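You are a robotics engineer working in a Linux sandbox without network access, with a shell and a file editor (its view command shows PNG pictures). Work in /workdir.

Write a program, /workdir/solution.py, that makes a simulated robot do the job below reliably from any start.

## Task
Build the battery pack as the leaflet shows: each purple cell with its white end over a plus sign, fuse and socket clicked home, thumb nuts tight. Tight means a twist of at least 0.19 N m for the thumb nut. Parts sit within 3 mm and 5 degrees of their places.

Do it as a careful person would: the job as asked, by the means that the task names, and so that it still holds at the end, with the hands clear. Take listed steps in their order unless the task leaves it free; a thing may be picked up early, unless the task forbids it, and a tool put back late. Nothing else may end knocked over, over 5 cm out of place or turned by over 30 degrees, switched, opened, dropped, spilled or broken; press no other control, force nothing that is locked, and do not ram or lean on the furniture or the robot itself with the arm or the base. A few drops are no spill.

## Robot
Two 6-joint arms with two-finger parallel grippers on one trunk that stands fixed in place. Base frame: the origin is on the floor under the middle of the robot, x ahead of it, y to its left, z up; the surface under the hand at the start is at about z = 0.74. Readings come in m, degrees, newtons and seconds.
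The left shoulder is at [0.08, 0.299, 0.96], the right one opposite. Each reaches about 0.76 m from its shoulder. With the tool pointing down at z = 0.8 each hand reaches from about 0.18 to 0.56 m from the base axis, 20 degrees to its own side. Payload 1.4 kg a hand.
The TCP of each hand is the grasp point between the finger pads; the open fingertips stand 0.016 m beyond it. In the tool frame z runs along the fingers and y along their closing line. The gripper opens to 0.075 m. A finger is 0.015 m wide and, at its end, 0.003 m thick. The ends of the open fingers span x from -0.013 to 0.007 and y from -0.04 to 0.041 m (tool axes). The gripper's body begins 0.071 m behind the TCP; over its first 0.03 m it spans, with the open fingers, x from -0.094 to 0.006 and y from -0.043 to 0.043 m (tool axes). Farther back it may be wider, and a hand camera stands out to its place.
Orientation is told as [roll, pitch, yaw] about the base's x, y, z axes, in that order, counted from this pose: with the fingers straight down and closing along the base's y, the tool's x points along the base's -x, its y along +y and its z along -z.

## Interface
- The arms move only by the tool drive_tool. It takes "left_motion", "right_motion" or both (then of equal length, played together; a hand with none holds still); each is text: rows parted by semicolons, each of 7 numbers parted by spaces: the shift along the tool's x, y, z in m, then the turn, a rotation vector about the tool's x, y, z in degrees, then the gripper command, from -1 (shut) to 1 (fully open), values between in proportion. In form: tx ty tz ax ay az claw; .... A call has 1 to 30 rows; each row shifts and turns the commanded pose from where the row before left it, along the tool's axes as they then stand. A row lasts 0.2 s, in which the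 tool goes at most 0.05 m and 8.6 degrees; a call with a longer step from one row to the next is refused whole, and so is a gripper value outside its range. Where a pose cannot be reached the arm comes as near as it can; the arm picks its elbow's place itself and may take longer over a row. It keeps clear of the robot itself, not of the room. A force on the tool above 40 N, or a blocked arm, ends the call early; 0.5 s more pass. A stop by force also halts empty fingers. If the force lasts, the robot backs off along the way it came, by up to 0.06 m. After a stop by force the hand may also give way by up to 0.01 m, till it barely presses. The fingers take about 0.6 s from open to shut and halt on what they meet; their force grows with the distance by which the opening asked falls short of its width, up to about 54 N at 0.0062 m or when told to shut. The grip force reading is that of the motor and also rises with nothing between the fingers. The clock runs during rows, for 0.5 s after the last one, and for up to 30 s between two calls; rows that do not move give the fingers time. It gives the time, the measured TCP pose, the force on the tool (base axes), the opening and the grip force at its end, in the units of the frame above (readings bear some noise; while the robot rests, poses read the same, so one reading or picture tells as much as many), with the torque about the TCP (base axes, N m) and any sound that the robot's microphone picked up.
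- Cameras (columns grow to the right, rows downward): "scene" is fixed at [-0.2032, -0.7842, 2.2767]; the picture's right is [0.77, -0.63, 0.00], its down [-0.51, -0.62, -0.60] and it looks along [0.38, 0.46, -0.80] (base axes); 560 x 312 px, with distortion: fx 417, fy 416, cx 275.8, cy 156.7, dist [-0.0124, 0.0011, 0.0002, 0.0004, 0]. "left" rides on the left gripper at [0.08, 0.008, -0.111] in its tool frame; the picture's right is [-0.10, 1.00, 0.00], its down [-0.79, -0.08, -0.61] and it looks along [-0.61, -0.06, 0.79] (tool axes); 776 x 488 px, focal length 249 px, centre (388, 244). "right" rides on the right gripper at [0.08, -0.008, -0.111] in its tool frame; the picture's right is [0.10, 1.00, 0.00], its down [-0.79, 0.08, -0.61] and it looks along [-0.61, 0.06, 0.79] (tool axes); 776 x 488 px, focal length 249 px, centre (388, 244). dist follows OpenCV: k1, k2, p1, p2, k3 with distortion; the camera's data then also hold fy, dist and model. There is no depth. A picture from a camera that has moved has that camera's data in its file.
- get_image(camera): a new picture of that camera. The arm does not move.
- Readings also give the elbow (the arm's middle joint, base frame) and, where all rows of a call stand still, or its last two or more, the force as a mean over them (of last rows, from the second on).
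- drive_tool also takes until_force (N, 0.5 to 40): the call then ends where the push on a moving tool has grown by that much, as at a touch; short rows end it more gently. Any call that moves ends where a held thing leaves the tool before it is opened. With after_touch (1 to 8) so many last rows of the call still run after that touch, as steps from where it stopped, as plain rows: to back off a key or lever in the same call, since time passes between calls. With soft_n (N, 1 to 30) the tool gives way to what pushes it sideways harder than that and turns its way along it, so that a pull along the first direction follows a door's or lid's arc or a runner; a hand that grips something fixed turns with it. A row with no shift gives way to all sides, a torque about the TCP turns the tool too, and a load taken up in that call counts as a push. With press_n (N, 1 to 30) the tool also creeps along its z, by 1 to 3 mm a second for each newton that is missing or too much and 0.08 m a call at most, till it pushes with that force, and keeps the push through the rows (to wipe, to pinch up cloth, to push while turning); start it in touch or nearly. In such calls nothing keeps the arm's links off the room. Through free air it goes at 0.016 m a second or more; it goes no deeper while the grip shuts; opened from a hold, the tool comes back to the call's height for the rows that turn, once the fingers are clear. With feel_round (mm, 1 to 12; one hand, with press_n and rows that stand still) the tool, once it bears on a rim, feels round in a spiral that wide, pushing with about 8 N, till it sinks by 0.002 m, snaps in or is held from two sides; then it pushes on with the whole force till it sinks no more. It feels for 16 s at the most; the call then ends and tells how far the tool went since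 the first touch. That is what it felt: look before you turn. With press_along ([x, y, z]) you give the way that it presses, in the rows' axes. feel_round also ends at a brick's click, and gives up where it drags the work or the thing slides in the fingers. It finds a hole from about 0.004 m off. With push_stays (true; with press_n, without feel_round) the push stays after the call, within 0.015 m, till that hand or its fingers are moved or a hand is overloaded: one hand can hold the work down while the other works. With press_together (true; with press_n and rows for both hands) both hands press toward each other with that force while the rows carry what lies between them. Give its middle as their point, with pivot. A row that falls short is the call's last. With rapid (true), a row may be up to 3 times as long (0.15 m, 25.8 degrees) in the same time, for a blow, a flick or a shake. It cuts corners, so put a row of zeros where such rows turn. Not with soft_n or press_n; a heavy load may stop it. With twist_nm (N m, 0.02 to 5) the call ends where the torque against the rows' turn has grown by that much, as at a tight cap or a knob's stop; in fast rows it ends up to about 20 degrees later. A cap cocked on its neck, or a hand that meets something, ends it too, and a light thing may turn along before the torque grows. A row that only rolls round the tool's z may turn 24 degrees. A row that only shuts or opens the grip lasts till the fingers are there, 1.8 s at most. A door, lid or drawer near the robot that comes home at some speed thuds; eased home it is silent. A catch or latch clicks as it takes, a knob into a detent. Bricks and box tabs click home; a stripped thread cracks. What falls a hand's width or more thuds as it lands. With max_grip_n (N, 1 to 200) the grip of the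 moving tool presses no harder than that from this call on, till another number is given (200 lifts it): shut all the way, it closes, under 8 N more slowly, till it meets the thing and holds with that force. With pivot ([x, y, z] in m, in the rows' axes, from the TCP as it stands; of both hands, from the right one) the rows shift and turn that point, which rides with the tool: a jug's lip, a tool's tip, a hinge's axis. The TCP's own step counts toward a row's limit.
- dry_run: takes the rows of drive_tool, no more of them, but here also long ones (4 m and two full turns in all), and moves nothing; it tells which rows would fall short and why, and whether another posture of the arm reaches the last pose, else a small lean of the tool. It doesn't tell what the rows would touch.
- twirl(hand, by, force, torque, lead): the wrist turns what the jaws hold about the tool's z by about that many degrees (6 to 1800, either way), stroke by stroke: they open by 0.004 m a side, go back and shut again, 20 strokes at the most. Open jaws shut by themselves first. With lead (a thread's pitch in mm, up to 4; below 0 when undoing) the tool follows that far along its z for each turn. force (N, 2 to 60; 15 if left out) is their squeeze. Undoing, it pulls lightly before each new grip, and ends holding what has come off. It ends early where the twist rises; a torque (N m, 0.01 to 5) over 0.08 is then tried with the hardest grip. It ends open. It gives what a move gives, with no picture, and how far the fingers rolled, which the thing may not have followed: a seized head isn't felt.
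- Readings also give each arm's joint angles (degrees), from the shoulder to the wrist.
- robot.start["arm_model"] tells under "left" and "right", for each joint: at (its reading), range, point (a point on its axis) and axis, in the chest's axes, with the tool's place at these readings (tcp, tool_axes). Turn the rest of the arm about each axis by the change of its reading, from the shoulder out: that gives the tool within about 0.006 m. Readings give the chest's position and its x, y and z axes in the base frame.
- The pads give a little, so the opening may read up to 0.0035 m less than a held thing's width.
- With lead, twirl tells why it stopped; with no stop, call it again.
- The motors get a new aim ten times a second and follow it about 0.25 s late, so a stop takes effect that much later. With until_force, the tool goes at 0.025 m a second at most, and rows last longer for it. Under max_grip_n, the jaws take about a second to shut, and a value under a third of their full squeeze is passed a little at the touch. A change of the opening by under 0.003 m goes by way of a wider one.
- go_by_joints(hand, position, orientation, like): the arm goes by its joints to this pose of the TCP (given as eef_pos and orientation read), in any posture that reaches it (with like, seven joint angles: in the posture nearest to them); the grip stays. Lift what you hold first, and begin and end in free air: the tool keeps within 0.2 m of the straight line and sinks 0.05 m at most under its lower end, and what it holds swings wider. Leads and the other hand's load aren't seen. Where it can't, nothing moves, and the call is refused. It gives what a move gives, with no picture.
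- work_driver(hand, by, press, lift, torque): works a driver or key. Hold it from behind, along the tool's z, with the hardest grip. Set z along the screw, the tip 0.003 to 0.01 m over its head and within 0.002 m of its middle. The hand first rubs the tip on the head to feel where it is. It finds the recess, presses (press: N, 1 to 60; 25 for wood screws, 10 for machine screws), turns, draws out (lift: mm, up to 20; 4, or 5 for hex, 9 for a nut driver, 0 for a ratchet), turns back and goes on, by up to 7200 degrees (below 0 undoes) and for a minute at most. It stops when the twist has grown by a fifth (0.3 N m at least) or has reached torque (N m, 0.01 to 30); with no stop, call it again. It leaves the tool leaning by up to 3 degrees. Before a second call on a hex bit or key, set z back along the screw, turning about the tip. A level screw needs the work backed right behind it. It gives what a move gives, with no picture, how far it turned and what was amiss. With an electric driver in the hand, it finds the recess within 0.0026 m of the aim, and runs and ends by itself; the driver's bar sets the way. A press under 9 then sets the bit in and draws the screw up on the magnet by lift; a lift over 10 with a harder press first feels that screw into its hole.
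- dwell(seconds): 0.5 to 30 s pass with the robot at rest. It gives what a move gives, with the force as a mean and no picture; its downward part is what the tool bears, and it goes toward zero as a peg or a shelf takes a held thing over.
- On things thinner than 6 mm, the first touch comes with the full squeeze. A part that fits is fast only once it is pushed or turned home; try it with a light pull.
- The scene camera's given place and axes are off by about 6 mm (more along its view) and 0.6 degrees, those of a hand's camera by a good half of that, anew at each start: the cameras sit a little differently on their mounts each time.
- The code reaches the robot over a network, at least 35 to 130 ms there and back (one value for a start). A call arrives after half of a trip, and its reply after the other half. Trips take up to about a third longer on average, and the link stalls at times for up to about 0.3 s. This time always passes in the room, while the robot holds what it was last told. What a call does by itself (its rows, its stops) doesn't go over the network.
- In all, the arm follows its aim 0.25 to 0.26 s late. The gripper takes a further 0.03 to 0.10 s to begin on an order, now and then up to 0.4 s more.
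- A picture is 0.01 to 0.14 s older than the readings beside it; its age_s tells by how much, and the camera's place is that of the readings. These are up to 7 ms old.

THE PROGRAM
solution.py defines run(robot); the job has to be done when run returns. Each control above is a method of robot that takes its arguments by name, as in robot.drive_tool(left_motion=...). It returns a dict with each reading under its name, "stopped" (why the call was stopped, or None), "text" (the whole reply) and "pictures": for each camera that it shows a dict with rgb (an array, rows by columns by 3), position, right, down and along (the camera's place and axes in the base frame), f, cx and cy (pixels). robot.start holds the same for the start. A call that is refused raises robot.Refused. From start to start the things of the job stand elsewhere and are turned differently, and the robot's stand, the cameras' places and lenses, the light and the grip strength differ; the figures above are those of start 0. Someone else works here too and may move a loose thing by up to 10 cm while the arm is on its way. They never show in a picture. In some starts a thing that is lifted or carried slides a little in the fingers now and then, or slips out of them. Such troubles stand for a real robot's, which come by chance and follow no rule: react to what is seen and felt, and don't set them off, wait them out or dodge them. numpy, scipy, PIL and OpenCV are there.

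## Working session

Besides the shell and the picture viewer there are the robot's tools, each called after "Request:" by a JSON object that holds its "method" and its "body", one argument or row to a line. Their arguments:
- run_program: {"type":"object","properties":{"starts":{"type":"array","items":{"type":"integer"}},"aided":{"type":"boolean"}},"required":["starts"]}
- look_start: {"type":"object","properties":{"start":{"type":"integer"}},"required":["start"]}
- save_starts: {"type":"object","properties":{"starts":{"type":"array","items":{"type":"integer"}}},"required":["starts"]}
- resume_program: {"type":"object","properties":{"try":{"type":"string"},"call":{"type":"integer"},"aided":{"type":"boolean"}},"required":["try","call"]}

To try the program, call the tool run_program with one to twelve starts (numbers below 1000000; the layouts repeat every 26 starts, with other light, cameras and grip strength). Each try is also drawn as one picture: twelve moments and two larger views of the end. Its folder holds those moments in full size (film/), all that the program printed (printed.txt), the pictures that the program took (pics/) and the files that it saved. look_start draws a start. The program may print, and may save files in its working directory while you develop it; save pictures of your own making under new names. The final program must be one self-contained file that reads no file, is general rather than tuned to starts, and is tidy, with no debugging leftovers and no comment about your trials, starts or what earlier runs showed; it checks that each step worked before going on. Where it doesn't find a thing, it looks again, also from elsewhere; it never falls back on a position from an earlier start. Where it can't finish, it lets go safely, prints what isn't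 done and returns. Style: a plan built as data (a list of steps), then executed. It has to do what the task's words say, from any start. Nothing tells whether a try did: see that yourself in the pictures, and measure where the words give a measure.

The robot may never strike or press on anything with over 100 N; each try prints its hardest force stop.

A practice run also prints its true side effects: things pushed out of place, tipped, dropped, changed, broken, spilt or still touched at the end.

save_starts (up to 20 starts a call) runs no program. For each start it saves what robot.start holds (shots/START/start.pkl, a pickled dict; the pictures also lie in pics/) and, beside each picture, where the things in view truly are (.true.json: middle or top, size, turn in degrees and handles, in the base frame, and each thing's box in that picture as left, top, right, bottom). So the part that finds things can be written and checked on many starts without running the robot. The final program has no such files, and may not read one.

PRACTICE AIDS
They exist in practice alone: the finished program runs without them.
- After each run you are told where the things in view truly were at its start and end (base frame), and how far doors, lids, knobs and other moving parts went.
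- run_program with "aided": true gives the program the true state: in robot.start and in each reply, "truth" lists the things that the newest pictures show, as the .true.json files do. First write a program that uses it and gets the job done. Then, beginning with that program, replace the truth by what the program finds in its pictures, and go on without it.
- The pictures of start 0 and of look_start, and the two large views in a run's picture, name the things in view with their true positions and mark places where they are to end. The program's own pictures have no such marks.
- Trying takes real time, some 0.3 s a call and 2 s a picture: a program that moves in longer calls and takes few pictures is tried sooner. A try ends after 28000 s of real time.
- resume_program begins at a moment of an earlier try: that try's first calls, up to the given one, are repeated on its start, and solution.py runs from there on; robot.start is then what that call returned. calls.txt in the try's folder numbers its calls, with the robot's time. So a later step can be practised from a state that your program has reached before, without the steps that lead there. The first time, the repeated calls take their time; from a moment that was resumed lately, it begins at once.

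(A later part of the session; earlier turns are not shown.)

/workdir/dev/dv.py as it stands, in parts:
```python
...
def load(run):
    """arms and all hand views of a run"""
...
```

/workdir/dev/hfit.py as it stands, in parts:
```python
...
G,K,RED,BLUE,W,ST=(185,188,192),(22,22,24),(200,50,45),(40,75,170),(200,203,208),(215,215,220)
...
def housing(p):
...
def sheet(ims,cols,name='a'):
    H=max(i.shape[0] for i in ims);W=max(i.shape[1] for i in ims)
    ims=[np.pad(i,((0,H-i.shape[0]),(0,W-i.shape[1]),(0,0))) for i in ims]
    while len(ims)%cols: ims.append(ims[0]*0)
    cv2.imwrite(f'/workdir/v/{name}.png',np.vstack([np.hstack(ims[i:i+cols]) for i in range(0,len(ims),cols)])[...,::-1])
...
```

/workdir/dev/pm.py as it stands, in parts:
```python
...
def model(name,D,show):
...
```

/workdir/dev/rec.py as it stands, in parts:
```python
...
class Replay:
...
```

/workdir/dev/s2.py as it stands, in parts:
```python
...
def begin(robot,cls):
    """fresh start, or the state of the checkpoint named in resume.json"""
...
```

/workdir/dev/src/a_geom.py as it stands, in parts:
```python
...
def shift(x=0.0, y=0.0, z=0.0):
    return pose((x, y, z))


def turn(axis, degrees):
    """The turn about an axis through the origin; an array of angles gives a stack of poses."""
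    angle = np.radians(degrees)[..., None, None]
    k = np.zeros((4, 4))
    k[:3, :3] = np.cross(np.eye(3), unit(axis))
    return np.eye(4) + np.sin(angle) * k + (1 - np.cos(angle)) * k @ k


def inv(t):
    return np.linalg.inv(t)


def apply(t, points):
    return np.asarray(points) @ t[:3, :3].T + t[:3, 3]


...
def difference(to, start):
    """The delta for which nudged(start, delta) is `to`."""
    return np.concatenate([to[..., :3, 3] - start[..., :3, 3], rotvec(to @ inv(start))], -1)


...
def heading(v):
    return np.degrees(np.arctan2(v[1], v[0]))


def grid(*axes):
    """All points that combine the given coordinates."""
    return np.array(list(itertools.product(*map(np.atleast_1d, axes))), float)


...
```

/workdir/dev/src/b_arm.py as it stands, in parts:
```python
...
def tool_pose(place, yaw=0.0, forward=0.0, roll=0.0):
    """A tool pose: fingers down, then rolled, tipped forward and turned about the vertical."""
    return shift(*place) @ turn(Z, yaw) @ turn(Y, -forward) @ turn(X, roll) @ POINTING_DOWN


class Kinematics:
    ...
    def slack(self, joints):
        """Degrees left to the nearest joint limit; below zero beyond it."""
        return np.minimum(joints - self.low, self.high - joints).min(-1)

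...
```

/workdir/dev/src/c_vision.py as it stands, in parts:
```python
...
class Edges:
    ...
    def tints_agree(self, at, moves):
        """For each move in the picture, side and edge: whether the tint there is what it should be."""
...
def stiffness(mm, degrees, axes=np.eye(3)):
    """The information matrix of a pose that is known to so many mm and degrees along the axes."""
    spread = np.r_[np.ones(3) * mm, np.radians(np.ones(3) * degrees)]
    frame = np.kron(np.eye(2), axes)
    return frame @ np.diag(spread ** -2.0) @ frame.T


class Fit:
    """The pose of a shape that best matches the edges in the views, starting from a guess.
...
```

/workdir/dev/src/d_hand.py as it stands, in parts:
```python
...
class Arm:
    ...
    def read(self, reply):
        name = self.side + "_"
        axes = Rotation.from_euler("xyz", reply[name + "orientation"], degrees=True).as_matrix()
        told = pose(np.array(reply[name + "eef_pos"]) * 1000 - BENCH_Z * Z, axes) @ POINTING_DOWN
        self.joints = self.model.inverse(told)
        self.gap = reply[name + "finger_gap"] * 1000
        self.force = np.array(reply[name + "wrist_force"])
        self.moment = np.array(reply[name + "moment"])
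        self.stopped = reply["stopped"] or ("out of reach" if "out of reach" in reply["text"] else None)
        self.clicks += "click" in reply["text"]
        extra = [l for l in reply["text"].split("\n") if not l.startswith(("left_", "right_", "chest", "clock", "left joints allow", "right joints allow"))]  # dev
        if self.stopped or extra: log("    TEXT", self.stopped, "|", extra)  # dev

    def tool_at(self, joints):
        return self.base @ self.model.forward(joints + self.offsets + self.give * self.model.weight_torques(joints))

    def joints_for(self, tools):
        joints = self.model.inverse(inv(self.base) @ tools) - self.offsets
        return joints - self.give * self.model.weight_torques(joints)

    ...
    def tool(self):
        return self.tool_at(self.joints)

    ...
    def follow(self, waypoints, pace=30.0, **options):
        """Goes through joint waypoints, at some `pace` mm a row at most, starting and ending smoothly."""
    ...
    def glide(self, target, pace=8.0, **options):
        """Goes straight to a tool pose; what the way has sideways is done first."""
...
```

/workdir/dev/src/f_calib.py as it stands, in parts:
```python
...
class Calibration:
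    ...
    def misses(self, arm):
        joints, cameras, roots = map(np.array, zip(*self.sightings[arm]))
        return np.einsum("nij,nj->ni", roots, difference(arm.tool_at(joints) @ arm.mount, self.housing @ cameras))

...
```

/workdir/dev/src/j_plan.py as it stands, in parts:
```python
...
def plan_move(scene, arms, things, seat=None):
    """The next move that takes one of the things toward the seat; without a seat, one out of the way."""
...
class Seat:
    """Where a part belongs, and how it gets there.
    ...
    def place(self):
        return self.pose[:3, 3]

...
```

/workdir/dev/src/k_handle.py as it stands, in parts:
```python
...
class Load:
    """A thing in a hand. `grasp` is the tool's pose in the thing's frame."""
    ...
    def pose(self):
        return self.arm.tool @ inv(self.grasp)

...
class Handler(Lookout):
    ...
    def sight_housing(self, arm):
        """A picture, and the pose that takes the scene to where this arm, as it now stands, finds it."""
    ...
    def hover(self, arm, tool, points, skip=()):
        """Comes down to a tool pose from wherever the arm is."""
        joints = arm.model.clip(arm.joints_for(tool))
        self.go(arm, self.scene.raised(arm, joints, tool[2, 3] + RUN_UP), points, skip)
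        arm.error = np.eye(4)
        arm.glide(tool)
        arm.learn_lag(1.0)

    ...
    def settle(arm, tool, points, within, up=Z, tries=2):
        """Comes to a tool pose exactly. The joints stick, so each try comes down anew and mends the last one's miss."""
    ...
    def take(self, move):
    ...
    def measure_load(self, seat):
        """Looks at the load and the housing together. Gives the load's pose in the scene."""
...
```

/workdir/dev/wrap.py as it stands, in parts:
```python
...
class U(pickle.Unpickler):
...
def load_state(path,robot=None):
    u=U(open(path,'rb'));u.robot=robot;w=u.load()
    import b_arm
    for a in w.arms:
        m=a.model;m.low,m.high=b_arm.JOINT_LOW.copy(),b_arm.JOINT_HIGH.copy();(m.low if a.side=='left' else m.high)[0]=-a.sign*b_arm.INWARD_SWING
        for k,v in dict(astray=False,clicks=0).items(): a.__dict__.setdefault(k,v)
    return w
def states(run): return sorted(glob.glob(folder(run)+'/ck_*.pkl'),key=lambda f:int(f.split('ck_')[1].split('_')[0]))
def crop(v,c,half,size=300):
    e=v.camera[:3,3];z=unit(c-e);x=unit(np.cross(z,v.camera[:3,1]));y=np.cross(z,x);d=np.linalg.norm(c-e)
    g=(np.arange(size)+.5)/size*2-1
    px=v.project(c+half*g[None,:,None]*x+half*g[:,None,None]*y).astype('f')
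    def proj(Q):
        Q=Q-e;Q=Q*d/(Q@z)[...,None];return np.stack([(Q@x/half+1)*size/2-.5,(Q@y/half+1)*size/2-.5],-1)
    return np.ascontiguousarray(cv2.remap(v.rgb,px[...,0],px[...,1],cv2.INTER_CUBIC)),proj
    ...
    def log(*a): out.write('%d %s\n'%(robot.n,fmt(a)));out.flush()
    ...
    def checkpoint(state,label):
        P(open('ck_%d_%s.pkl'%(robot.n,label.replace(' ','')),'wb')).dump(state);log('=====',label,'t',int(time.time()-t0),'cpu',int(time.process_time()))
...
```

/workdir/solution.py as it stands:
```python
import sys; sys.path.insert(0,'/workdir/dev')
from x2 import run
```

```bash
cd /workdir/dev; cat wrap.py s2.py rs.py sh.py tt.py p1.py dv.py; cat resume.json
```

```text
"""dev wrapper: recording, checkpoints, overlays"""
import os;os.environ.setdefault('OMP_NUM_THREADS','1');os.environ.setdefault('OPENBLAS_NUM_THREADS','1')
import sys; sys.path[:0]=['/workdir/dev/src','/workdir/dev']
import pickle,time,glob,json,io
import numpy as np,cv2
cv2.setNumThreads(1)
import a_geom,e_parts,c_vision
from a_geom import *
from rec import Recorder,folder
np.set_printoptions(suppress=True,precision=1,linewidth=200,legacy='1.25')
KINDS={k.name:k for k in vars(e_parts).values() if isinstance(k,e_parts.Kind)}
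class P(pickle.Pickler):
    def persistent_id(s,o):
        if isinstance(o,e_parts.Kind): return o.name
        if type(o).__name__ in('Recorder','Replay'): return 'robot'
        if isinstance(o,c_vision.View): return 'none'
class U(pickle.Unpickler):
    def persistent_load(s,i): return s.robot if i=='robot' else None if i=='none' else KINDS[i]
def load_state(path,robot=None):
    u=U(open(path,'rb'));u.robot=robot;w=u.load()
    import b_arm
    for a in w.arms:
        m=a.model;m.low,m.high=b_arm.JOINT_LOW.copy(),b_arm.JOINT_HIGH.copy();(m.low if a.side=='left' else m.high)[0]=-a.sign*b_arm.INWARD_SWING
        for k,v in dict(astray=False,clicks=0).items(): a.__dict__.setdefault(k,v)
    return w
def states(run): return sorted(glob.glob(folder(run)+'/ck_*.pkl'),key=lambda f:int(f.split('ck_')[1].split('_')[0]))
def crop(v,c,half,size=300):
    e=v.camera[:3,3];z=unit(c-e);x=unit(np.cross(z,v.camera[:3,1]));y=np.cross(z,x);d=np.linalg.norm(c-e)
    g=(np.arange(size)+.5)/size*2-1
    px=v.project(c+half*g[None,:,None]*x+half*g[:,None,None]*y).astype('f')
    def proj(Q):
        Q=Q-e;Q=Q*d/(Q@z)[...,None];return np.stack([(Q@x/half+1)*size/2-.5,(Q@y/half+1)*size/2-.5],-1)
    return np.ascontiguousarray(cv2.remap(v.rgb,px[...,0],px[...,1],cv2.INTER_CUBIC)),proj
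def install(robot,verbose=False):
    t0=time.time();os.makedirs('dbg',exist_ok=True);out=open('log.txt','w');count=[0]
    def fmt(a): return ' '.join('%.2f'%x if isinstance(x,(float,np.floating)) else str(x) for x in a)
    def log(*a): out.write('%d %s\n'%(robot.n,fmt(a)));out.flush()
    def show(label,view,centre,half,fits):
        im,proj=crop(view,np.array(centre,float),half,400)
        for k,(e,at) in enumerate(fits):
            if len(e.points):
                for p,w,d in zip(proj(apply(at,e.points)),e.weight,e.misses(at)):
                    if np.abs(p).max()<1000: cv2.circle(im,tuple((p*16).astype(int)),10,((0,255,0),(0,255,255))[k%2] if w>.3 and abs(d)<.7 else (255,0,255),-1,cv2.LINE_AA,4)
        cv2.putText(im,'%d %s'%(robot.n,label),(3,14),0,.5,(255,255,0),1,cv2.LINE_AA);count[0]+=1
        cv2.imwrite('dbg/%04d_%03d.jpg'%(robot.n,count[0]),im[...,::-1],[1,92])
    def checkpoint(state,label):
        P(open('ck_%d_%s.pkl'%(robot.n,label.replace(' ','')),'wb')).dump(state);log('=====',label,'t',int(time.time()-t0),'cpu',int(time.process_time()))
    a_geom.HOOKS.update(log=log,show=show,checkpoint=checkpoint)
    if verbose: a_geom.HOOKS['note']=log
from wrap import *
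from k_handle import *
import traceback
def begin(robot,cls):
    """fresh start, or the state of the checkpoint named in resume.json"""
    n=0;path=None
    if robot.start['clock']>1:
        R=json.load(open('/workdir/dev/resume.json'));path=min(list(R)[::-1],key=lambda f:round(abs(R[f]-robot.start["clock"]),1));n=int(path.split('ck_')[1].split('_')[0])
    robot=Recorder(robot,n);install(robot)
    if not path: w=cls(robot);w.survey();w.done={};return w
    w=load_state(path,robot);w.__class__=cls
    for a in w.arms: a.robot=robot;a.read(robot.start)
    return w
def run(robot):
    w=begin(robot,Handler)
    try:
      for seat in SEATS[:14]+SEATS[14:15]:
        seat.housing=w.housing
        if seat.name in w.done: continue
        checkpoint(w,seat.name)
        th=min([t for t in w.scene.things if t.kind is seat.kind and t not in w.done.values()],key=lambda t:np.linalg.norm(t.place-seat.place))
        for k in range(5):
            try:
                if th.score<.75 or th.kind in(SOCKET,FUSE,BOARD): w.inspect(th)
                m=plan_move(w.scene,w.arms,th,seat);w.take(m)
                if m.spare is not None: w.set_down(m.spare);th.score=.8;continue
                w.insert(seat);w.check_seat(m.arm,seat,th);break
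            except Trouble as e:
                log('TROUBLE',e)
                if w.load: raise
        w.done[seat.name]=th
    except Exception: log(traceback.format_exc());print(traceback.format_exc()[-300:])
    checkpoint(w,'end')
"""python rs.py RUN [label]: registers the checkpoints of a run for resuming"""
import sys,json,os,glob
from rec import folder
f='/workdir/dev/resume.json';R=json.load(open(f)) if os.path.exists(f) else {};d=folder(sys.argv[1]);T={int(l.split()[0]):float(l.split()[1]) for l in open(d+'/calls.txt') if l[0].isdigit()}
for p in sorted(glob.glob(d+'/ck_*.pkl'),key=lambda p:int(p.split('ck_')[1].split('_')[0])):
    n=int(p.split('ck_')[1].split('_')[0])
    if n in T and (len(sys.argv)<3 or any(a in p for a in sys.argv[2:])): R.pop(p,0);R[p]=T[n];print(os.path.basename(p)[3:-4],end=' ')
json.dump(R,open(f,'w'))
"""python sh.py RUN first last [cols] [size]: contact sheet of the overlays between two call numbers"""
import sys,glob,os,cv2,numpy as np
from rec import folder
from hfit import sheet
F=[f for f in sorted(glob.glob(folder(sys.argv[1])+'/dbg/*.jpg')) if int(sys.argv[2])<=int(os.path.basename(f)[:4])<=int(sys.argv[3])]
c=int(sys.argv[4]) if len(sys.argv)>4 else 4;s=int(sys.argv[5]) if len(sys.argv)>5 else 360
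sheet([cv2.resize(cv2.imread(f)[...,::-1],(s,s),interpolation=cv2.INTER_AREA) for f in F],c);print(len(F))
"""python tt.py RUN first_call from to name...: truth over calls"""
import rec,sys
L=rec.log(sys.argv[1]);n0=int(sys.argv[2]);last={}
for k,(name,kw,r) in enumerate(L):
    n=n0+k
    if not int(sys.argv[3])<=n<=int(sys.argv[4]): continue
    for nm in sys.argv[5:]:
        T=[([round(c*1000) for c in t['centre']],t['yaw'],t['tilt']) for t in r.get('truth',[]) if nm in t['name']]
        if T and T!=last.get(nm): print(n,name[:5],nm,T,'tcp',[round(c*1000,1) for c in r.get('right_eef_pos',[])],r.get('right_orientation'),r.get('right_finger_gap'));last[nm]=T
from wrap import *
from j_plan import *
def L(*a): print(' '.join('%.1f'%x if isinstance(x,(float,np.floating)) else str(x) for x in a),end=' |')
a_geom.HOOKS['log']=L
only=os.environ.get('ONLY','')
for run in sys.argv[1:]:
    w=load_state(states(run)[0]);sc=w.scene;done=[];print(run,w.housing.place)
    for seat in SEATS:
        seat.housing=w.housing;C=sorted([t for t in sc.things if t.kind is seat.kind and t not in done],key=lambda t:np.linalg.norm(t.place-seat.place))
        if not C: print(seat.name,'MISSING');continue
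        th=C[0];t0=time.time()
        if any(o in seat.name for o in only.split(',')):
          print(seat.name,end='')
          try:
            for k in range(3):
                m=plan_move(sc,w.arms,C[:4],seat);th=m.thing;C=[th]
                if m.spare is None: break
                th.pose=squared_up(th.kind,m.spare)
          except Trouble as e: print('!!!!',th.place.round(),e,end='')
          print('  t',round(time.time()-t0))
        th.pose=seat.pose;done.append(th)
import sys; sys.path.insert(0,'/workdir/dev/src')
from rec import *
from d_hand import *
from hfit import draw,sheet,dims
def load(run):
    """arms and all hand views of a run"""
    R=Replay(run);arms={s:Arm(R,s) for s in('left','right')};V=[]
    for n,(name,kw,r) in enumerate(R.L):
        if name=='get_image' and kw['camera'] in arms:
            R.n=n-1;v=arms[kw['camera']].look();v.n=n;V.append(v)
        elif 'left_eef_pos' in r:
            for a in arms.values(): a.read(r)
    for a in arms.values():
        own=[v for v in V if v.arm is a];a.balance=colour_balance(own[:12])
        for v in own: a.situate(v)
    return arms,V
def truth(s):
    import json;T={}
    for f in glob.glob(f'/workdir/shots/{s}/pics/*.true.json'):
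        for t in json.load(open(f))['things']: T[t['name'],tuple(t['centre'])]=t
    return [(t['name'],np.array(t['centre'])*1e3-[0,0,740],t) for t in T.values()]
PAL=np.array([(0,90,90),(255,0,255),(90,170,255),(170,255,255),(230,230,230),(110,100,70),(0,0,0),(255,0,0),(255,140,0),(255,255,0),(0,200,0),(0,0,255),(140,0,200)],'u1')
def mosaic(V,z=8,low=(130,-720),high=(800,520),step=1.0,power=3):
    x=np.arange(high[0],low[0],-step);y=np.arange(high[1],low[1],-step);P=np.stack([*np.meshgrid(x,y,indexing='ij'),np.full((len(x),len(y)),z)],-1).astype('f')
    S=np.zeros(P.shape);W=np.zeros(P.shape[:2])+1e-9
    for v in V:
        w=(v.tints_at(P)!=UNSEEN)*(1e5/((P-v.camera[:3,3])**2).sum(-1))**power;S+=w[...,None]*v.sample(v.project(P));W+=w
    im=(S/W[...,None]).astype('u1');return im,lambda p:(int(round((high[1]-p[1])/step)),int(round((high[0]-p[0])/step)))
{"/workdir/runs/018_start7/ck_86_blueplate.pkl": 135.6}
```

View /workdir/start0/pics/000_scene.png

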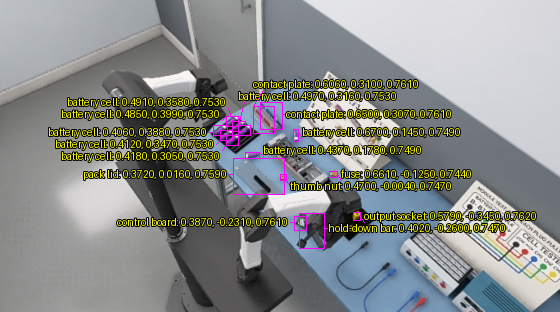

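```bash
cd /workdir; ls runs; ls runs/023_start7 runs/023_start7/film; ls shots; cat dev/rec.py; python - <<'E'
import json,glob
for f in sorted(glob.glob('/workdir/shots/0/pics/*.true.json'))[:3]:
    J=json.load(open(f));print(f,J.keys())
    for t in J['things']: print({k:v for k,v in t.items() if k!='box'})
    break
E
```

```text
002_start1
003_start0
004_start5
005_start5
006_start5
007_start5
008_start0
009_start2
009_start5
010_start4
011_start4
012_start4
013_start4
014_start0
014_start4
014_start5
015_start0
015_start2
015_start4
015_start5
016_start0
016_start1
016_start2
016_start3
017_start0
017_start2
017_start3
017_start4
017_start6
017_start7
018_start1
018_start7
019_start7
020_start7
021_start7
022_start7
023_start7
runs/023_start7:
calls.txt
ck_121_heldfuse.pkl
ck_150_socket.pkl
ck_209_board.pkl
ck_254_lid.pkl
ck_268_heldlid.pkl
ck_341_end.pkl
ck_86_fuse.pkl
dbg
film
film.png
log.txt
pics
printed.txt
rec.pkl
solution.py

runs/023_start7/film:
00_135s.png
01_153s.png
02_194s.png
03_230s.png
04_256s.png
05_309s.png
06_348s.png
07_411s.png
08_461s.png
09_514s.png
10_603s.png
11_659s.png
0
1
10
11
12
2
3
4
5
6
7
8
9
import pickle,numpy as np,cv2,glob,os,time
class Recorder:
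    """logs calls and replies (pictures by number) so that a run can be replayed offline"""
    def __init__(s,robot,n0=0):
        s._r=robot;s.start=robot.start;s.Refused=robot.Refused;s.f=open('rec.pkl','wb');s.n=n0;s._dump('start',{},robot.start);s.truth=robot.start.get('truth')
    def _dump(s,name,kw,r):
        r=dict(r)
        if r.get('pictures'): r['pictures']={k:{**p,'rgb':s.n if name!='start' else cv2.imencode('.png',p['rgb'])[1]} for k,p in r['pictures'].items()}
        pickle.dump((name,kw,r),s.f);s.f.flush()
    def __getattr__(s,name):
        def call(**kw):
            r=getattr(s._r,name)(**kw);s.n+=1;s._dump(name,kw,r);s.last=r
            if r.get('truth'): s.truth=r['truth']
            return r
        return call
def folder(run): return sorted(glob.glob('/workdir/runs/%s*'%run))[0] if not os.path.isdir(run) else run
def log(run):
    L=[];f=open(folder(run)+'/rec.pkl','rb')
    try:
        while 1: L.append(pickle.load(f))
    except (EOFError,pickle.UnpicklingError): pass
    F=sorted(glob.glob(folder(run)+'/pics/*.png'),key=lambda f:int(os.path.basename(f).split('_')[0]));G=[l for l in L if l[0]=='get_image']
    F=[f for f in F if not os.path.basename(f).startswith('000_')];F=F[len(F)-len(G):] if len(F)>len(G)+1 else F
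    for l,f in zip(G,F): l[2]['pictures'][l[1]['camera']]['rgb']=f
    for k,p in L[0][2].get('pictures',{}).items():
        if isinstance(p['rgb'],int): p['rgb']=folder(run)+'/pics/000_%s.png'%k
    return L
def fill(run,r):
    r=dict(r)
    if r.get('pictures'): r['pictures']={k:{**p,'rgb':np.ascontiguousarray(cv2.imread(p['rgb'])[...,::-1]) if isinstance(p['rgb'],str) else cv2.imdecode(p['rgb'],1)} for k,p in r['pictures'].items()}
    return r
class End(BaseException): pass
class Replay:
    class Refused(Exception): pass
    def __init__(s,run,stop=None): s.run=run;s.L=log(run);s.start=fill(run,s.L[0][2]);s.n=0;s.stop=stop
    def __getattr__(s,name):
        def call(**kw):
            k=s.n+1
            if name=='get_image':
                while k<len(s.L) and s.L[k][0]!=name: k+=1
            elif k<len(s.L) and s.L[k][0]=='get_image': return s.last
            if k>=len(s.L) or (s.stop and k>s.stop): raise End()
            s.n=k;r=fill(s.run,s.L[k][2])
            if name!='get_image': s.last=r
            return r
        return call
/workdir/shots/0/pics/000_left.true.json dict_keys(['time_s', 'things'])
{'name': 'battery cell', 'centre': [0.485, 0.399, 0.753], 'size': [0.018, 0.065, 0.018], 'yaw': -82.0, 'tilt': 0, 'foot_top_z': [0.744, 0.762]}
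{'name': 'battery cell', 'centre': [0.491, 0.358, 0.753], 'size': [0.018, 0.065, 0.018], 'yaw': -82.0, 'tilt': 0, 'foot_top_z': [0.744, 0.762]}
{'name': 'battery cell', 'centre': [0.497, 0.316, 0.753], 'size': [0.018, 0.065, 0.018], 'yaw': -82.0, 'tilt': 0, 'foot_top_z': [0.744, 0.762]}
{'name': 'battery cell', 'centre': [0.67, 0.145, 0.749], 'size': [0.018, 0.065, 0.018], 'yaw': 147.0, 'tilt': 0, 'foot_top_z': [0.74, 0.758]}
{'name': 'battery cell', 'centre': [0.406, 0.388, 0.753], 'size': [0.018, 0.065, 0.018], 'yaw': -82.0, 'tilt': 0, 'foot_top_z': [0.744, 0.762]}
{'name': 'battery cell', 'centre': [0.412, 0.347, 0.753], 'size': [0.018, 0.065, 0.018], 'yaw': -82.0, 'tilt': 0, 'foot_top_z': [0.744, 0.762]}
{'name': 'battery cell', 'centre': [0.418, 0.305, 0.753], 'size': [0.018, 0.065, 0.018], 'yaw': -82.0, 'tilt': 0, 'foot_top_z': [0.744, 0.762]}
{'name': 'battery cell', 'centre': [0.437, 0.178, 0.749], 'size': [0.018, 0.065, 0.018], 'yaw': -112.0, 'tilt': 101, 'foot_top_z': [0.739, 0.76]}
{'name': 'contact plate', 'centre': [0.606, 0.31, 0.761], 'size': [0.179, 0.005, 0.032], 'yaw': -94.0, 'tilt': 0, 'foot_top_z': [0.745, 0.777]}
{'name': 'contact plate', 'centre': [0.65, 0.307, 0.761], 'size': [0.179, 0.005, 0.032], 'yaw': -94.0, 'tilt': 0, 'foot_top_z': [0.745, 0.777]}
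{'name': 'control board', 'centre': [0.387, -0.231, 0.761], 'size': [0.064, 0.038, 0.02], 'yaw': -72.0, 'tilt': 20, 'foot_top_z': [0.74, 0.781]}
{'name': 'hold-down bar', 'centre': [0.402, -0.26, 0.747], 'size': [0.192, 0.02, 0.014], 'yaw': -103.0, 'tilt': 0, 'foot_top_z': [0.74, 0.754]}
{'name': 'pack lid', 'centre': [0.372, 0.016, 0.759], 'size': [0.312, 0.087, 0.038], 'yaw': -87.0, 'tilt': 0, 'foot_top_z': [0.74, 0.777]}
{'name': 'fuse', 'centre': [0.661, -0.125, 0.744], 'size': [0.009, 0.026, 0.03], 'yaw': -67.0, 'tilt': 90, 'foot_top_z': [0.74, 0.749]}
{'name': 'output socket', 'centre': [0.579, -0.345, 0.762], 'size': [0.022, 0.016, 0.032], 'yaw': 168.0, 'tilt': 0, 'foot_top_z': [0.746, 0.778]}
{'name': 'thumb nut', 'centre': [0.47, -0.004, 0.747], 'size': [0.026, 0.026, 0.015], 'yaw': 88.0, 'tilt': 0, 'foot_top_z': [0.74, 0.755]}
```

```bash
cd /workdir/dev; export OMP_NUM_THREADS=1 OPENBLAS_NUM_THREADS=1
sed -i 's/self.clicks += "click" in reply\["text"\]/self.clicks += "snap" in reply["text"] or "click" in reply["text"]/' src/d_hand.py
python rs.py 023_start7; echo; python - <<'E'
from wrap import *
from k_handle import *
w=load_state(states('023_start7')[-1])
print(w.housing.place,heading(w.housing.pose[:3,0]),w.working and w.working.side)
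for t in w.scene.things: print(t.kind.name,t.place.round(),round(t.score,2),end='; ')
print()
for stud in STUDS:
    c=apply(w.housing.pose,(*stud,58))
    for arm in w.arms:
        out=[]
        for tilt in range(0,56,10):
            yaws=np.arange(-180,180,3)+heading(c-arm.model.foot)
            T=np.array([tool_pose(c,y,tilt)@shift(z=-11) for y in yaws]);J=arm.joints_for(T);ok=arm.model.slack(J)>4
            out.append((tilt,int(ok.sum()*3)))
        print(c.round(),arm.side,round(np.hypot(*(c-arm.model.foot)[:2])),out)
E
tail -30 ../runs/023_start7/log.txt | cut -c1-200
```

```text
86_fuse 121_heldfuse 150_socket 209_board 254_lid 268_heldlid 341_end 
[ 461.1 -140.9    2. ] -1.0563893079605364 right
housing [ 461. -141.    2.] 0.0; mat [ 447. -471.    1.] 0.69; tray [338. 162.   1.] 0.54; lid [ 461. -142.   53.] 0.84; bar [ 260. -423.    8.] 0.57; nut [ 407. -496.   13.] 0.89; cell [295. 101.  12.] 0.89; fuse [ 438. -215.   26.] 0.55; cell [298. 143.  12.] 0.84; nut [ 435. -408.   13.] 0.83; cell [376.  97.  13.] 0.82; cell [407. 223.  12.] 0.82; nut [ 417. -564.   13.] 0.82; cell [299. 185.  12.] 0.8; cell [378. 139.  12.] 0.8; cell [380. 181.  12.] 0.79; socket [ 541. -418.   18.] 0.0; red plate [492. 168.  21.] 0.74; cell [212. 240.   9.] 0.72; nut [ 429. -324.    7.] 0.72; blue plate [535. 160.  21.] 0.68; board [ 561. -538.   11.] 0.0; rack [492. 168.  21.] 0.0; rack [535. 160.  21.] 0.0; 
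[491.   3.  60.] left 524 [(0, 45), (10, 0), (20, 177), (30, 171), (40, 171), (50, 165)]
[491.   3.  60.] right 527 [(0, 39), (10, 0), (20, 168), (30, 171), (40, 165), (50, 165)]
[ 486. -286.   60.] left 724 [(0, 0), (10, 0), (20, 0), (30, 0), (40, 0), (50, 0)]
[ 486. -286.   60.] right 426 [(0, 231), (10, 222), (20, 213), (30, 201), (40, 192), (50, 177)]
[436.   4.  60.] left 479 [(0, 231), (10, 222), (20, 213), (30, 204), (40, 189), (50, 177)]
[436.   4.  60.] right 484 [(0, 177), (10, 222), (20, 213), (30, 204), (40, 192), (50, 180)]
[ 431. -285.   60.] left 693 [(0, 0), (10, 0), (20, 0), (30, 0), (40, 0), (50, 18)]
[ 431. -285.   60.] right 372 [(0, 234), (10, 222), (20, 213), (30, 201), (40, 186), (50, 174)]
317     housing 0.24 546 5 err [ 0.  -1.2 -1.1  0.4  0.2 -0. ]
317     held 0.69 0.73 58 [-0.  -0.  -0.1 -0.   0.1 -0.1] [ 0.9 -0.  -2.  -0.   2.3 -0.1] gap 16.00
317   inserted [ 1.4 -1.7  2.7 -0.9 -1.1 -0.1]
321     housing 0.27 603 5 err [-0.6 -0.8  0.   0.  -0.8 -0.2]
321     held 0.71 0.75 68 [ 0.   0.  -0.1 -0.   0.1  0. ] [ 0.9 -0.  -2.1  0.1  2.3  0. ] gap 16.00
321   line-up 3.22 2.07 release [  0.    0.    0.    0.    0.  179.1] 22.20
323     settle 1.50 0.68
324     housing 0.22 594 5 err [-1.7  0.7  0.2  0.3 -1.3 -0.1]
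324     held 0.70 0.73 63 [-0.   0.  -0.  -0.   0.1 -0. ] [ 0.8 -0.  -2.   0.   2.2  0. ] gap 16.00
324   line-up 1.41 2.38 release [  0.    0.    0.    0.    0.  179.1] 22.20
325     down 10.39 [-0.1 -1.  -2.3 -0.3  0.2 -0. ] [ 0.9  0.8 -1.3]
326     down 0.00 [-0.4 -2.7  2.3 -0.9 -0.1 -0.1] [-0.1  0.9  3.5]
327     housing 0.21 532 5 err [-0.8 -0.4 -1.2  0.3 -0.2 -0.1]
327     held 0.70 0.72 64 [ 0.   0.  -0.1  0.   0.1  0. ] [ 0.8 -0.  -2.  -0.   1.9  0. ] gap 16.00
327   inserted [-0.3 -1.8  3.8 -0.9 -1.3 -0.1]
330     wiggle -0.87 [-1.4 -2.4  7.1]
331     down 0.00 [-0.3 -1.9  2.4 -0.9 -0.7 -0. ] [-3.7 -1.   6.2]
332     housing 0.22 539 5 err [-0.2 -0.6 -0.9  0.1  0.4 -0.2]
332     held 0.69 0.73 62 [ 0.   0.  -0.1 -0.   0.1  0.1] [ 0.8 -0.  -1.9 -0.1  1.9  0.1] gap 16.00
332   inserted [-0.5 -2.   2.3 -0.9 -1.2 -0. ]
335     wiggle -0.33 [-1.9 -0.7  8. ]
336     down 0.00 [ 1.  -2.1  1.8 -0.6 -0.8 -0.2] [-3.2 -0.5  5.9]
337     housing 0.22 561 5 err [-0.9 -0.9 -2.3  0.3 -0.5 -0.1]
337     held 0.68 0.73 61 [ 0.  -0.  -0.1 -0.   0.1 -0. ] [ 0.9 -0.  -2.1 -0.   2.1 -0. ] gap 16.00
337   inserted [ 1.7 -2.   3.3 -0.9  0.1 -0.2]
338 TROUBLE the lid does not go in
341     housing 0.24 695 5 err [-0.9 -0.8  0.3  0.5 -0.7 -0.1]
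341   seat 0.84 85 [ 0.3 -0.8  3.1 -0.6  0.8 -0.2]
341 truth [([0.468, -0.133, 0.791], -90.0, 0)]
341 ===== end t 447 cpu 57
```

```bash
cd /workdir/dev; cat > x3.py <<'E'
from s2 import *
def tr(robot,p):
    T=[(np.array(t['centre'])*1e3-[0,0,740],t.get('yaw'),t.get('tilt')) for t in (robot.truth or []) if 'nut' in t['name']]
    return min(T,key=lambda t:np.linalg.norm(t[0]-p),default=None)
def run(robot):
    w=begin(robot,Handler);R=w.arms[0].robot
    try:
        seat=Seat('nut',NUT,(*STUDS[3],53.5),0,13,grid(0,11));seat.housing=w.housing
        th=min([t for t in w.scene.things if t.kind is NUT],key=lambda t:np.linalg.norm(t.place-seat.place))
        arm=w.arms[1];b=heading(th.place-arm.model.foot)
        m=plan_move(w.scene,[arm],[th],seat)
        g=inv(th.pose)@tool_pose(th.place+[0,0,-2+TIP],b);m.grasp=g;m.turned=np.eye(4);m.width=25.8;m.opening=40
        w.take(m);load=w.load
        c=seat.place+[0,0,22]
        for k in range(3):
            T=tool_pose(c,b+60)@shift(z=2-TIP);want=T@inv(load.grasp);want[:3,3]=c
            if k==0: w.hover(arm,want@load.grasp,load.points,[th])
            else: w.settle(arm,arm.error@want@load.grasp,load.corners,1)
            now=w.measure_load(seat);log('now',now[:3,3]-c,tr(R,c))
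        checkpoint(w,'over')
        T=arm.tool_at(arm.aim-arm.lag);z0=arm.tool[2,3]
        for d in range(3,24,3):
            arm.glide(shift(z=-d)@T,3,until_force=20);log('down',d,difference(arm.tool,T)[:3],arm.force,tr(R,c))
            if arm.tool[2,3]>z0-d+4.5: break
        w.measure_load(seat);checkpoint(w,'on')
        T=arm.tool_at(arm.aim-arm.lag)
        for a in range(20,141,20):
            arm.follow(arm.joints_for(T@turn(Z,a)),20);log('turn',a,difference(arm.tool,T)*[1,1,1,57.3,57.3,57.3],arm.force,(arm.moment*100),tr(R,c))
        w.measure_load(seat);checkpoint(w,'turned')
        for k in range(8):
            r=R.twirl(hand='right',by=360,force=15,torque=.25,lead=1.0);arm.read(r);log('twirl',difference(arm.tool,T)*[1,1,1,57.3,57.3,57.3],tr(R,c),r['clock'])
            if r['stopped'] or 'tight' in r['text'] or 'twist' in r['text']: break
        w.sight_housing(arm);log(tr(R,c))
    except Exception: log(traceback.format_exc());print(traceback.format_exc()[-300:])
    checkpoint(w,'end')
E
sed -i 's/from x2/from x3/' ../solution.py
```

```text
(no output)
```

Request:
{"method": "resume_program", "body": {
  "try": "023_start7",
  "call": 341,
  "aided": true
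}}

```text
start 7: the program ran to its end; ended at 675 s after 9 calls; force stops 0; side effects: none; picture: runs/024_start7/film.png
truly, at the start (base frame, m): battery cell middle [0.408, 0.227, 0.753], turned 89.0 degrees; battery cell middle [0.382, 0.186, 0.753], turned -92.0 degrees; battery cell middle [0.38, 0.144, 0.753], turned -92.0 degrees; battery cell middle [0.379, 0.102, 0.753], turned -92.0 degrees; battery cell middle [0.214, 0.241, 0.749], turned -167.0 degrees; battery cell middle [0.302, 0.188, 0.753], turned -92.0 degrees; battery cell middle [0.3, 0.146, 0.753], turned -92.0 degrees; battery cell middle [0.299, 0.104, 0.753], turned -92.0 degrees; contact plate middle [0.493, 0.174, 0.761], turned -100.0 degrees; contact plate middle [0.537, 0.167, 0.761], turned -100.0 degrees; control board middle [0.575, -0.526, 0.75], turned 125.0 degrees; hold-down bar middle [0.274, -0.416, 0.747], turned 81.0 degrees; pack lid middle [0.332, -0.112, 0.759], turned -90.0 degrees; fuse middle [0.475, -0.486, 0.75], turned 95.0 degrees; output socket middle [0.61, -0.609, 0.756], turned -57.0 degrees; thumb nut middle [0.44, -0.316, 0.748], turned 19.0 degrees
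truly, at the end (base frame, m): battery cell middle [0.408, 0.227, 0.753], turned 89.0 degrees; battery cell middle [0.382, 0.186, 0.753], turned -92.0 degrees; battery cell middle [0.38, 0.144, 0.753], turned -92.0 degrees; battery cell middle [0.379, 0.102, 0.753], turned -92.0 degrees; battery cell middle [0.214, 0.241, 0.749], turned -167.0 degrees; contact plate middle [0.493, 0.174, 0.761], turned -100.0 degrees; contact plate middle [0.537, 0.167, 0.761], turned -100.0 degrees; control board middle [0.576, -0.533, 0.75], turned 126.0 degrees; hold-down bar middle [0.274, -0.416, 0.747], turned 81.0 degrees; pack lid middle [0.468, -0.133, 0.791], turned -90.0 degrees; fuse middle [0.446, -0.207, 0.767], turned 90.0 degrees; output socket middle [0.58, -0.425, 0.751], turned -29.0 degrees; thumb nut middle [0.44, -0.316, 0.748], turned 19.0 degrees; thumb nut middle [0.447, -0.399, 0.753], turned -78.0 degrees; thumb nut middle [0.421, -0.486, 0.753], turned 89.0 degrees; thumb nut middle [0.432, -0.554, 0.753], turned 136.0 degrees
Traceback (most recent call last):
  File "/workdir/dev/x3.py", line 13, in run
    w.take(m);load=w.load
    ~~~~~~^^^
  File "/workdir/dev/src/k_handle.py", line 187, in take
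    raise Trouble("the fingers don't get round the %s" % kind.name)
g_scene.Trouble: the fingers don't get round the nut
```

```bash
cd /workdir/dev; export OMP_NUM_THREADS=1 OPENBLAS_NUM_THREADS=1; cat ../runs/024_start7/log.txt | cut -c1-200; cat ../runs/024_start7/calls.txt | tail -12 | cut -c1-200; python sh.py 024_start7 0 400 2 400
```

```text
341     TEXT None | ['taken']
341     TEXT None | ['taken']
341   plan first 0.09 last 2.23 direct 2.29
341   move nut [ 429. -324.    8.] right w 24.00 open 38.00 skew 0.00 cost 0.00 joints [-10.  37.  94.  46.  -0.  86.] direct
344     hover 0.45 78 [  1.1  -0.3  -0.   -0.   -0.  -51.7]
346     settle 1.80 1.10
348     settle 1.13 0.68
349     TEXT stopped in row 6 (right hand): the force on the tool changed by as much as was asked; the commanded pose now lies on the row's line, as far along as the tool got | ["stopped in row 6 (rig
349     down [-0.4 -0.5 12.7  0.2 -0.1 -0.1] [ 3.1 -1.2  6.4]
350 Traceback (most recent call last):
  File "/workdir/dev/x3.py", line 13, in run
    w.take(m);load=w.load
    ~~~~~~^^^
  File "/workdir/dev/src/k_handle.py", line 187, in take
    raise Trouble("the fingers don't get round the %s" % kind.name)
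g_scene.Trouble: the fingers don't get round the nut

350 ===== end t 11 cpu 2
339 655.2 s drive_tool
340 657.4 s drive_tool
341 657.5 s get_image
342 662.4 s drive_tool
343 664.2 s drive_tool
344 664.2 s get_image
345 666.0 s drive_tool
346 667.7 s drive_tool
347 669.5 s drive_tool
348 671.2 s drive_tool
349 673.3 s drive_tool
350 675.5 s drive_tool
1
```

```bash
cd /workdir/dev; sed -i 's/key=lambda t:np.linalg.norm(t.place-seat.place))/key=lambda t:abs(t.place[1]+408))/' x3.py
```

```text
(no output)
```

Request:
{"method": "resume_program", "body": {
  "try": "023_start7",
  "call": 341,
  "aided": true
}}

```text
start 7: the program ran to its end; ended at 751 s after 34 calls; force stops 0; side effects: pack case is still touched; pack nut is still touched; picture: runs/025_start7/film.png
truly, at the start (base frame, m): battery cell middle [0.408, 0.227, 0.753], turned 89.0 degrees; battery cell middle [0.382, 0.186, 0.753], turned -92.0 degrees; battery cell middle [0.38, 0.144, 0.753], turned -92.0 degrees; battery cell middle [0.379, 0.102, 0.753], turned -92.0 degrees; battery cell middle [0.214, 0.241, 0.749], turned -167.0 degrees; battery cell middle [0.302, 0.188, 0.753], turned -92.0 degrees; battery cell middle [0.3, 0.146, 0.753], turned -92.0 degrees; battery cell middle [0.299, 0.104, 0.753], turned -92.0 degrees; contact plate middle [0.493, 0.174, 0.761], turned -100.0 degrees; contact plate middle [0.537, 0.167, 0.761], turned -100.0 degrees; control board middle [0.575, -0.526, 0.75], turned 125.0 degrees; hold-down bar middle [0.274, -0.416, 0.747], turned 81.0 degrees; pack lid middle [0.332, -0.112, 0.759], turned -90.0 degrees; fuse middle [0.475, -0.486, 0.75], turned 95.0 degrees; output socket middle [0.61, -0.609, 0.756], turned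 -57.0 degrees; thumb nut middle [0.44, -0.316, 0.748], turned 19.0 degrees
truly, at the end (base frame, m): battery cell middle [0.408, 0.227, 0.753], turned 89.0 degrees; battery cell middle [0.382, 0.186, 0.753], turned -92.0 degrees; battery cell middle [0.38, 0.144, 0.753], turned -92.0 degrees; battery cell middle [0.379, 0.102, 0.753], turned -92.0 degrees; battery cell middle [0.214, 0.241, 0.749], turned -167.0 degrees; battery cell middle [0.302, 0.188, 0.753], turned -92.0 degrees; battery cell middle [0.3, 0.146, 0.753], turned -92.0 degrees; battery cell middle [0.299, 0.104, 0.753], turned -92.0 degrees; contact plate middle [0.493, 0.174, 0.761], turned -100.0 degrees; contact plate middle [0.537, 0.167, 0.761], turned -100.0 degrees; hold-down bar middle [0.274, -0.416, 0.747], turned 81.0 degrees; pack lid middle [0.468, -0.133, 0.791], turned -90.0 degrees; fuse middle [0.446, -0.207, 0.767], turned 90.0 degrees; thumb nut middle [0.44, -0.316, 0.748], turned 19.0 degrees; thumb nut middle [0.453, -0.278, 0.798], turned 28.0 degrees; thumb nut middle [0.421, -0.486, 0.753], turned 89.0 degrees
```

```bash
cd /workdir/dev; export OMP_NUM_THREADS=1 OPENBLAS_NUM_THREADS=1; cat ../runs/025_start7/log.txt | cut -c1-420; python sh.py 025_start7 0 500 4 400
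```

```text
341     TEXT None | ['taken']
341     TEXT None | ['taken']
341   plan first 0.03 last 2.23 direct 2.23
341   move nut [ 435. -408.   14.] right w 25.80 open 39.80 skew 0.00 cost 0.00 joints [-15.  48.  73.  57.  -0.  -1.] direct
344     hover 0.84 83 [-0.3 -1.4 -0.9  0.   0.  16.1]
346     settle 0.90 0.47
347     down [-1.   0.5 -0.9 -0.   0.2 -0.3] [-0.8 -0.8  1.7]
348     gap 24.90 of 25.80
352     housing 0.43 586 5 err [ 0.5  1.2 -1.8  0.2 -0.2  0.3]
352     held 0.37 0.64 62 [ 1.1  0.   0.2  0.   0.3 -0. ] [ -2.9  -0.1   3.4   0.  -28.9   0. ] gap 24.90
352 now [ 1.6 -0.5 -3.3] (array([ 440., -316.,    8.]), 19.0, 4)
354     settle 0.80 0.36
355     housing 0.43 561 5 err [ 0.6  0.7 -2.1  0.3 -0.4  0.3]
355     held 0.62 0.63 64 [-0.  -0.1  0.   0.  -0.   0. ] [-0.3 -0.1  0.5  0.   0.1  0. ] gap 24.70
355 now [-0.7 -0.1  0.6] (array([ 440., -316.,    8.]), 19.0, 4)
357     settle 0.67 0.92
358     housing 0.43 565 5 err [ 0.4 -0.3 -2.5  0.4 -0.5  0. ]
358     held 0.66 0.66 66 [0. 0. 0. 0. 0. 0.] [-0.1 -0.   0.2  0.   0.1  0. ] gap 25.10
358 now [0.  0.4 1.3] (array([ 440., -316.,    8.]), 19.0, 4)
358 ===== over t 24 cpu 4
359 down 3 [ 0.4  0.1 -2.7] [-0.6 -0.1  0.1] (array([ 440., -316.,    8.]), 19.0, 4)
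360 down 6 [ 0.1 -0.1 -6.1] [-0.6  0.1  1. ] (array([ 440., -316.,    8.]), 19.0, 4)
361 down 9 [ 0.1  0.1 -9.3] [-0.5  0.6  0.2] (array([ 440., -316.,    8.]), 19.0, 4)
362 down 12 [  0.1  -0.2 -10.9] [1.9 0.5 6.4] (array([ 440., -316.,    8.]), 19.0, 4)
363 down 15 [ -0.   -0.6 -11.4] [ 2.5  1.7 11.5] (array([ 440., -316.,    8.]), 19.0, 4)
364 down 18 [ -0.2  -0.3 -12.2] [-0.1  0.4 14.4] (array([ 440., -316.,    8.]), 19.0, 4)
365     housing 0.43 546 5 err [ 0.4 -0.3 -3.3  0.3 -0.   0.1]
365     held 0.62 0.58 64 [0.1 0.  0.  0.  0.  0. ] [ 0.7  0.1 -0.6  0.   0.8 -0. ] gap 24.70
365 ===== on t 34 cpu 6
366 turn 20 [ -0.9  -1.    5.6  -0.2   0.4 -18.4] [-0.1  0.2 15. ] [5. 0. 7.] (array([ 438., -278.,   69.]), -36.0, 0)
367 turn 40 [ -1.8  -0.4   5.9   0.3   0.6 -38.2] [-1.9 -1.  13.4] [ 4. -2.  6.] (array([ 437., -278.,   69.]), -56.0, 1)
368 turn 60 [ -2.3   0.7   5.6   0.6   1.2 -58.4] [-1.9 -0.4 15.3] [-3. -8.  9.] (array([ 436., -276.,   69.]), -76.0, 1)
369 turn 80 [ -2.3   2.    6.    0.9   1.5 -78.3] [ 0.4  0.2 16.2] [-7. -9.  7.] (array([ 436., -275.,   69.]), -96.0, 1)
370 turn 100 [ -1.8   4.3   5.9   1.3   2.1 -98.1] [ 1.1 -0.3 14.8] [-6. -9. 10.] (array([ 437., -273.,   69.]), -116.0, 2)
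371 turn 120 [  -0.8    5.8    5.9    1.8    2.8 -118.2] [ 0.5 -1.7 16.2] [-9.  3.  6.] (array([ 438., -272.,   70.]), -136.0, 2)
372 turn 140 [   1.2    7.2    6.1    2.     3.2 -138.1] [ 0.  -0.3 16. ] [-14.   8.   9.] (array([ 440., -271.,   70.]), -156.0, 2)
373     housing 0.39 525 5 err [-1.2 -1.7 -3.1  0.1 -0.7 -0.2]
373     held 0.65 0.67 64 [ 0.   0.1  0.  -0.   0.  -0. ] [-0.4  0.1  0.8 -0.   0.1 -0. ] gap 24.70
373 ===== turned t 51 cpu 6
374     TEXT the grip shut on nothing | ['fingers rolled: 180.0', 'strokes: 2', 'stopped: the grip shut on nothing']
374 twirl [14.3  5.   0.7 -1.1 -0.5 39.6] (array([ 453., -278.,   58.]), 28.0, 40) 750.90
375     housing 0.46 250 1 err [-0.9  1.4 -1.5  0.7 -0.9  0.1]
375 (array([ 453., -278.,   58.]), 28.0, 40)
375 ===== end t 80 cpu 6
6
```

View /workdir/v/a.png

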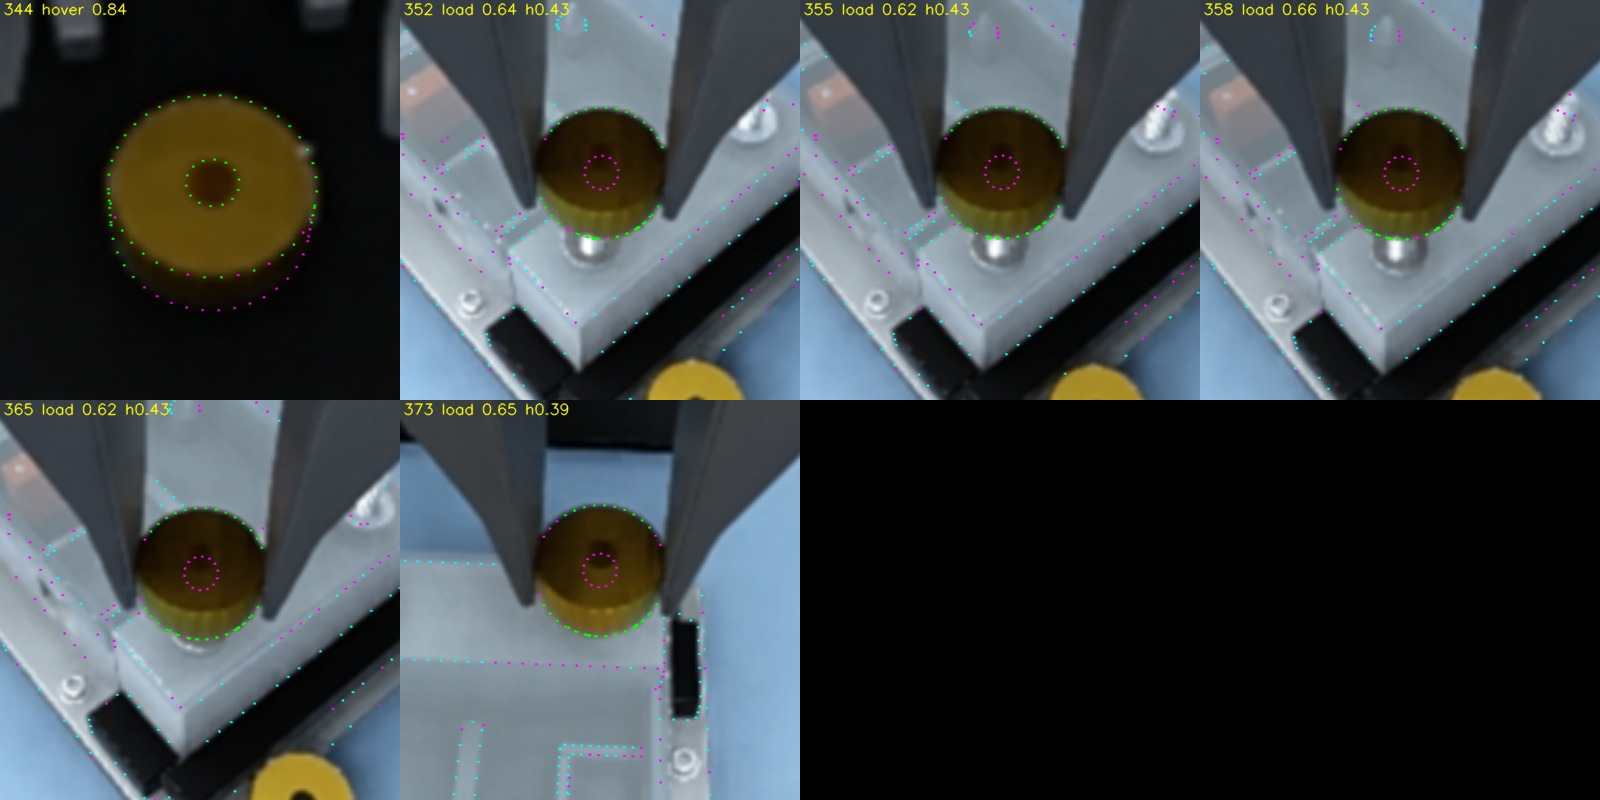

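```bash
cd /workdir/dev; export OMP_NUM_THREADS=1 OPENBLAS_NUM_THREADS=1; cat > rp.py <<'E'
"""replay helper: replay(run, module, patch) runs the module's run() on the recorded replies"""
from wrap import *
import rec,importlib,tempfile
def replay(run,module,stop=None):
    R=rec.Replay(run,stop);d='/tmp/rp';os.makedirs(d,exist_ok=True);os.system('rm -rf /tmp/rp/*');os.chdir(d)
    try: importlib.import_module(module).run(R)
    except rec.End: pass
    os.chdir('/workdir/dev')
def tile(view,centre,half,fit,label,size=400):
    im,proj=crop(view,np.array(centre,float),half,size)
    for e,at in ([(fit.edges[0],fit.pose)] if fit else []):
        for p,w,d,ok in zip(proj(apply(at,e.points)),e.weight,e.misses(at),e.tints_agree(at,[(0,0)]).all(1)[0]):
            cv2.circle(im,tuple((p*16).astype(int)),20,(0,255,0) if w>.3 and abs(d)<.7 else (255,0,255),-1,cv2.LINE_AA,4)
            if not ok: cv2.circle(im,tuple((p*16).astype(int)),60,(255,0,0),1,cv2.LINE_AA,4)
    cv2.putText(im,label,(3,14),0,.5,(255,255,0),1,cv2.LINE_AA);return im
E
cat > y4.py <<'E'
from rp import *
import k_handle as K
from k_handle import *
from hfit import sheet
T=[];orig=K.Load.measure;want={'nut':1,'socket':1,'fuse':1}
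def m(self,view,others):
    k=self.thing.kind
    if want.get(k.name):
        want[k.name]-=1
        tool=view.camera@inv(self.arm.mount);at=tool@inv(self.grasp);h=12+k.size.max()*.45
        f0=Fit([view],k.shape,at,stiffness(.001,.001),others,(1.5,),400)
        f1=Fit([view],k.shape,at,stiffness(2,1,),others,(6,3.5,2,1.5),400)
        f2=Fit([view],k.shape,at,stiffness(3,1,),others,(6,3.5,2,1.5),400,8)
        T.append(tile(view,at[:3,3],h,None,k.name))
        for f in (f0,f1,f2): T.append(tile(view,at[:3,3],h,f,'%.2f %.2f %s'%(f.share,f.agreement,difference(inv(tool)@f.pose,inv(self.grasp))[:3])))
    return orig(self,view,others)
K.Load.measure=m
replay('025_start7','x3',14);replay('023_start7','x2',100)
sheet(T,4)
E
python y4.py
```

```text
Traceback (most recent call last):
  File "/workdir/dev/x3.py", line 13, in run
    w.take(m);load=w.load
    ~~~~~~^^^
  File "/workdir/dev/src/k_handle.py", line 179, in take
    raise Trouble("the %s is not where it was" % kind.name)
g_scene.Trouble: the nut is not where it was
Traceback (most recent call last):
  File "/workdir/dev/y4.py", line 19, in <module>
    sheet(T,4)
    ~~~~~^^^^^
  File "/workdir/dev/hfit.py", line 41, in sheet
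    H=max(i.shape[0] for i in ims);W=max(i.shape[1] for i in ims)
ValueError: max() iterable argument is empty
```

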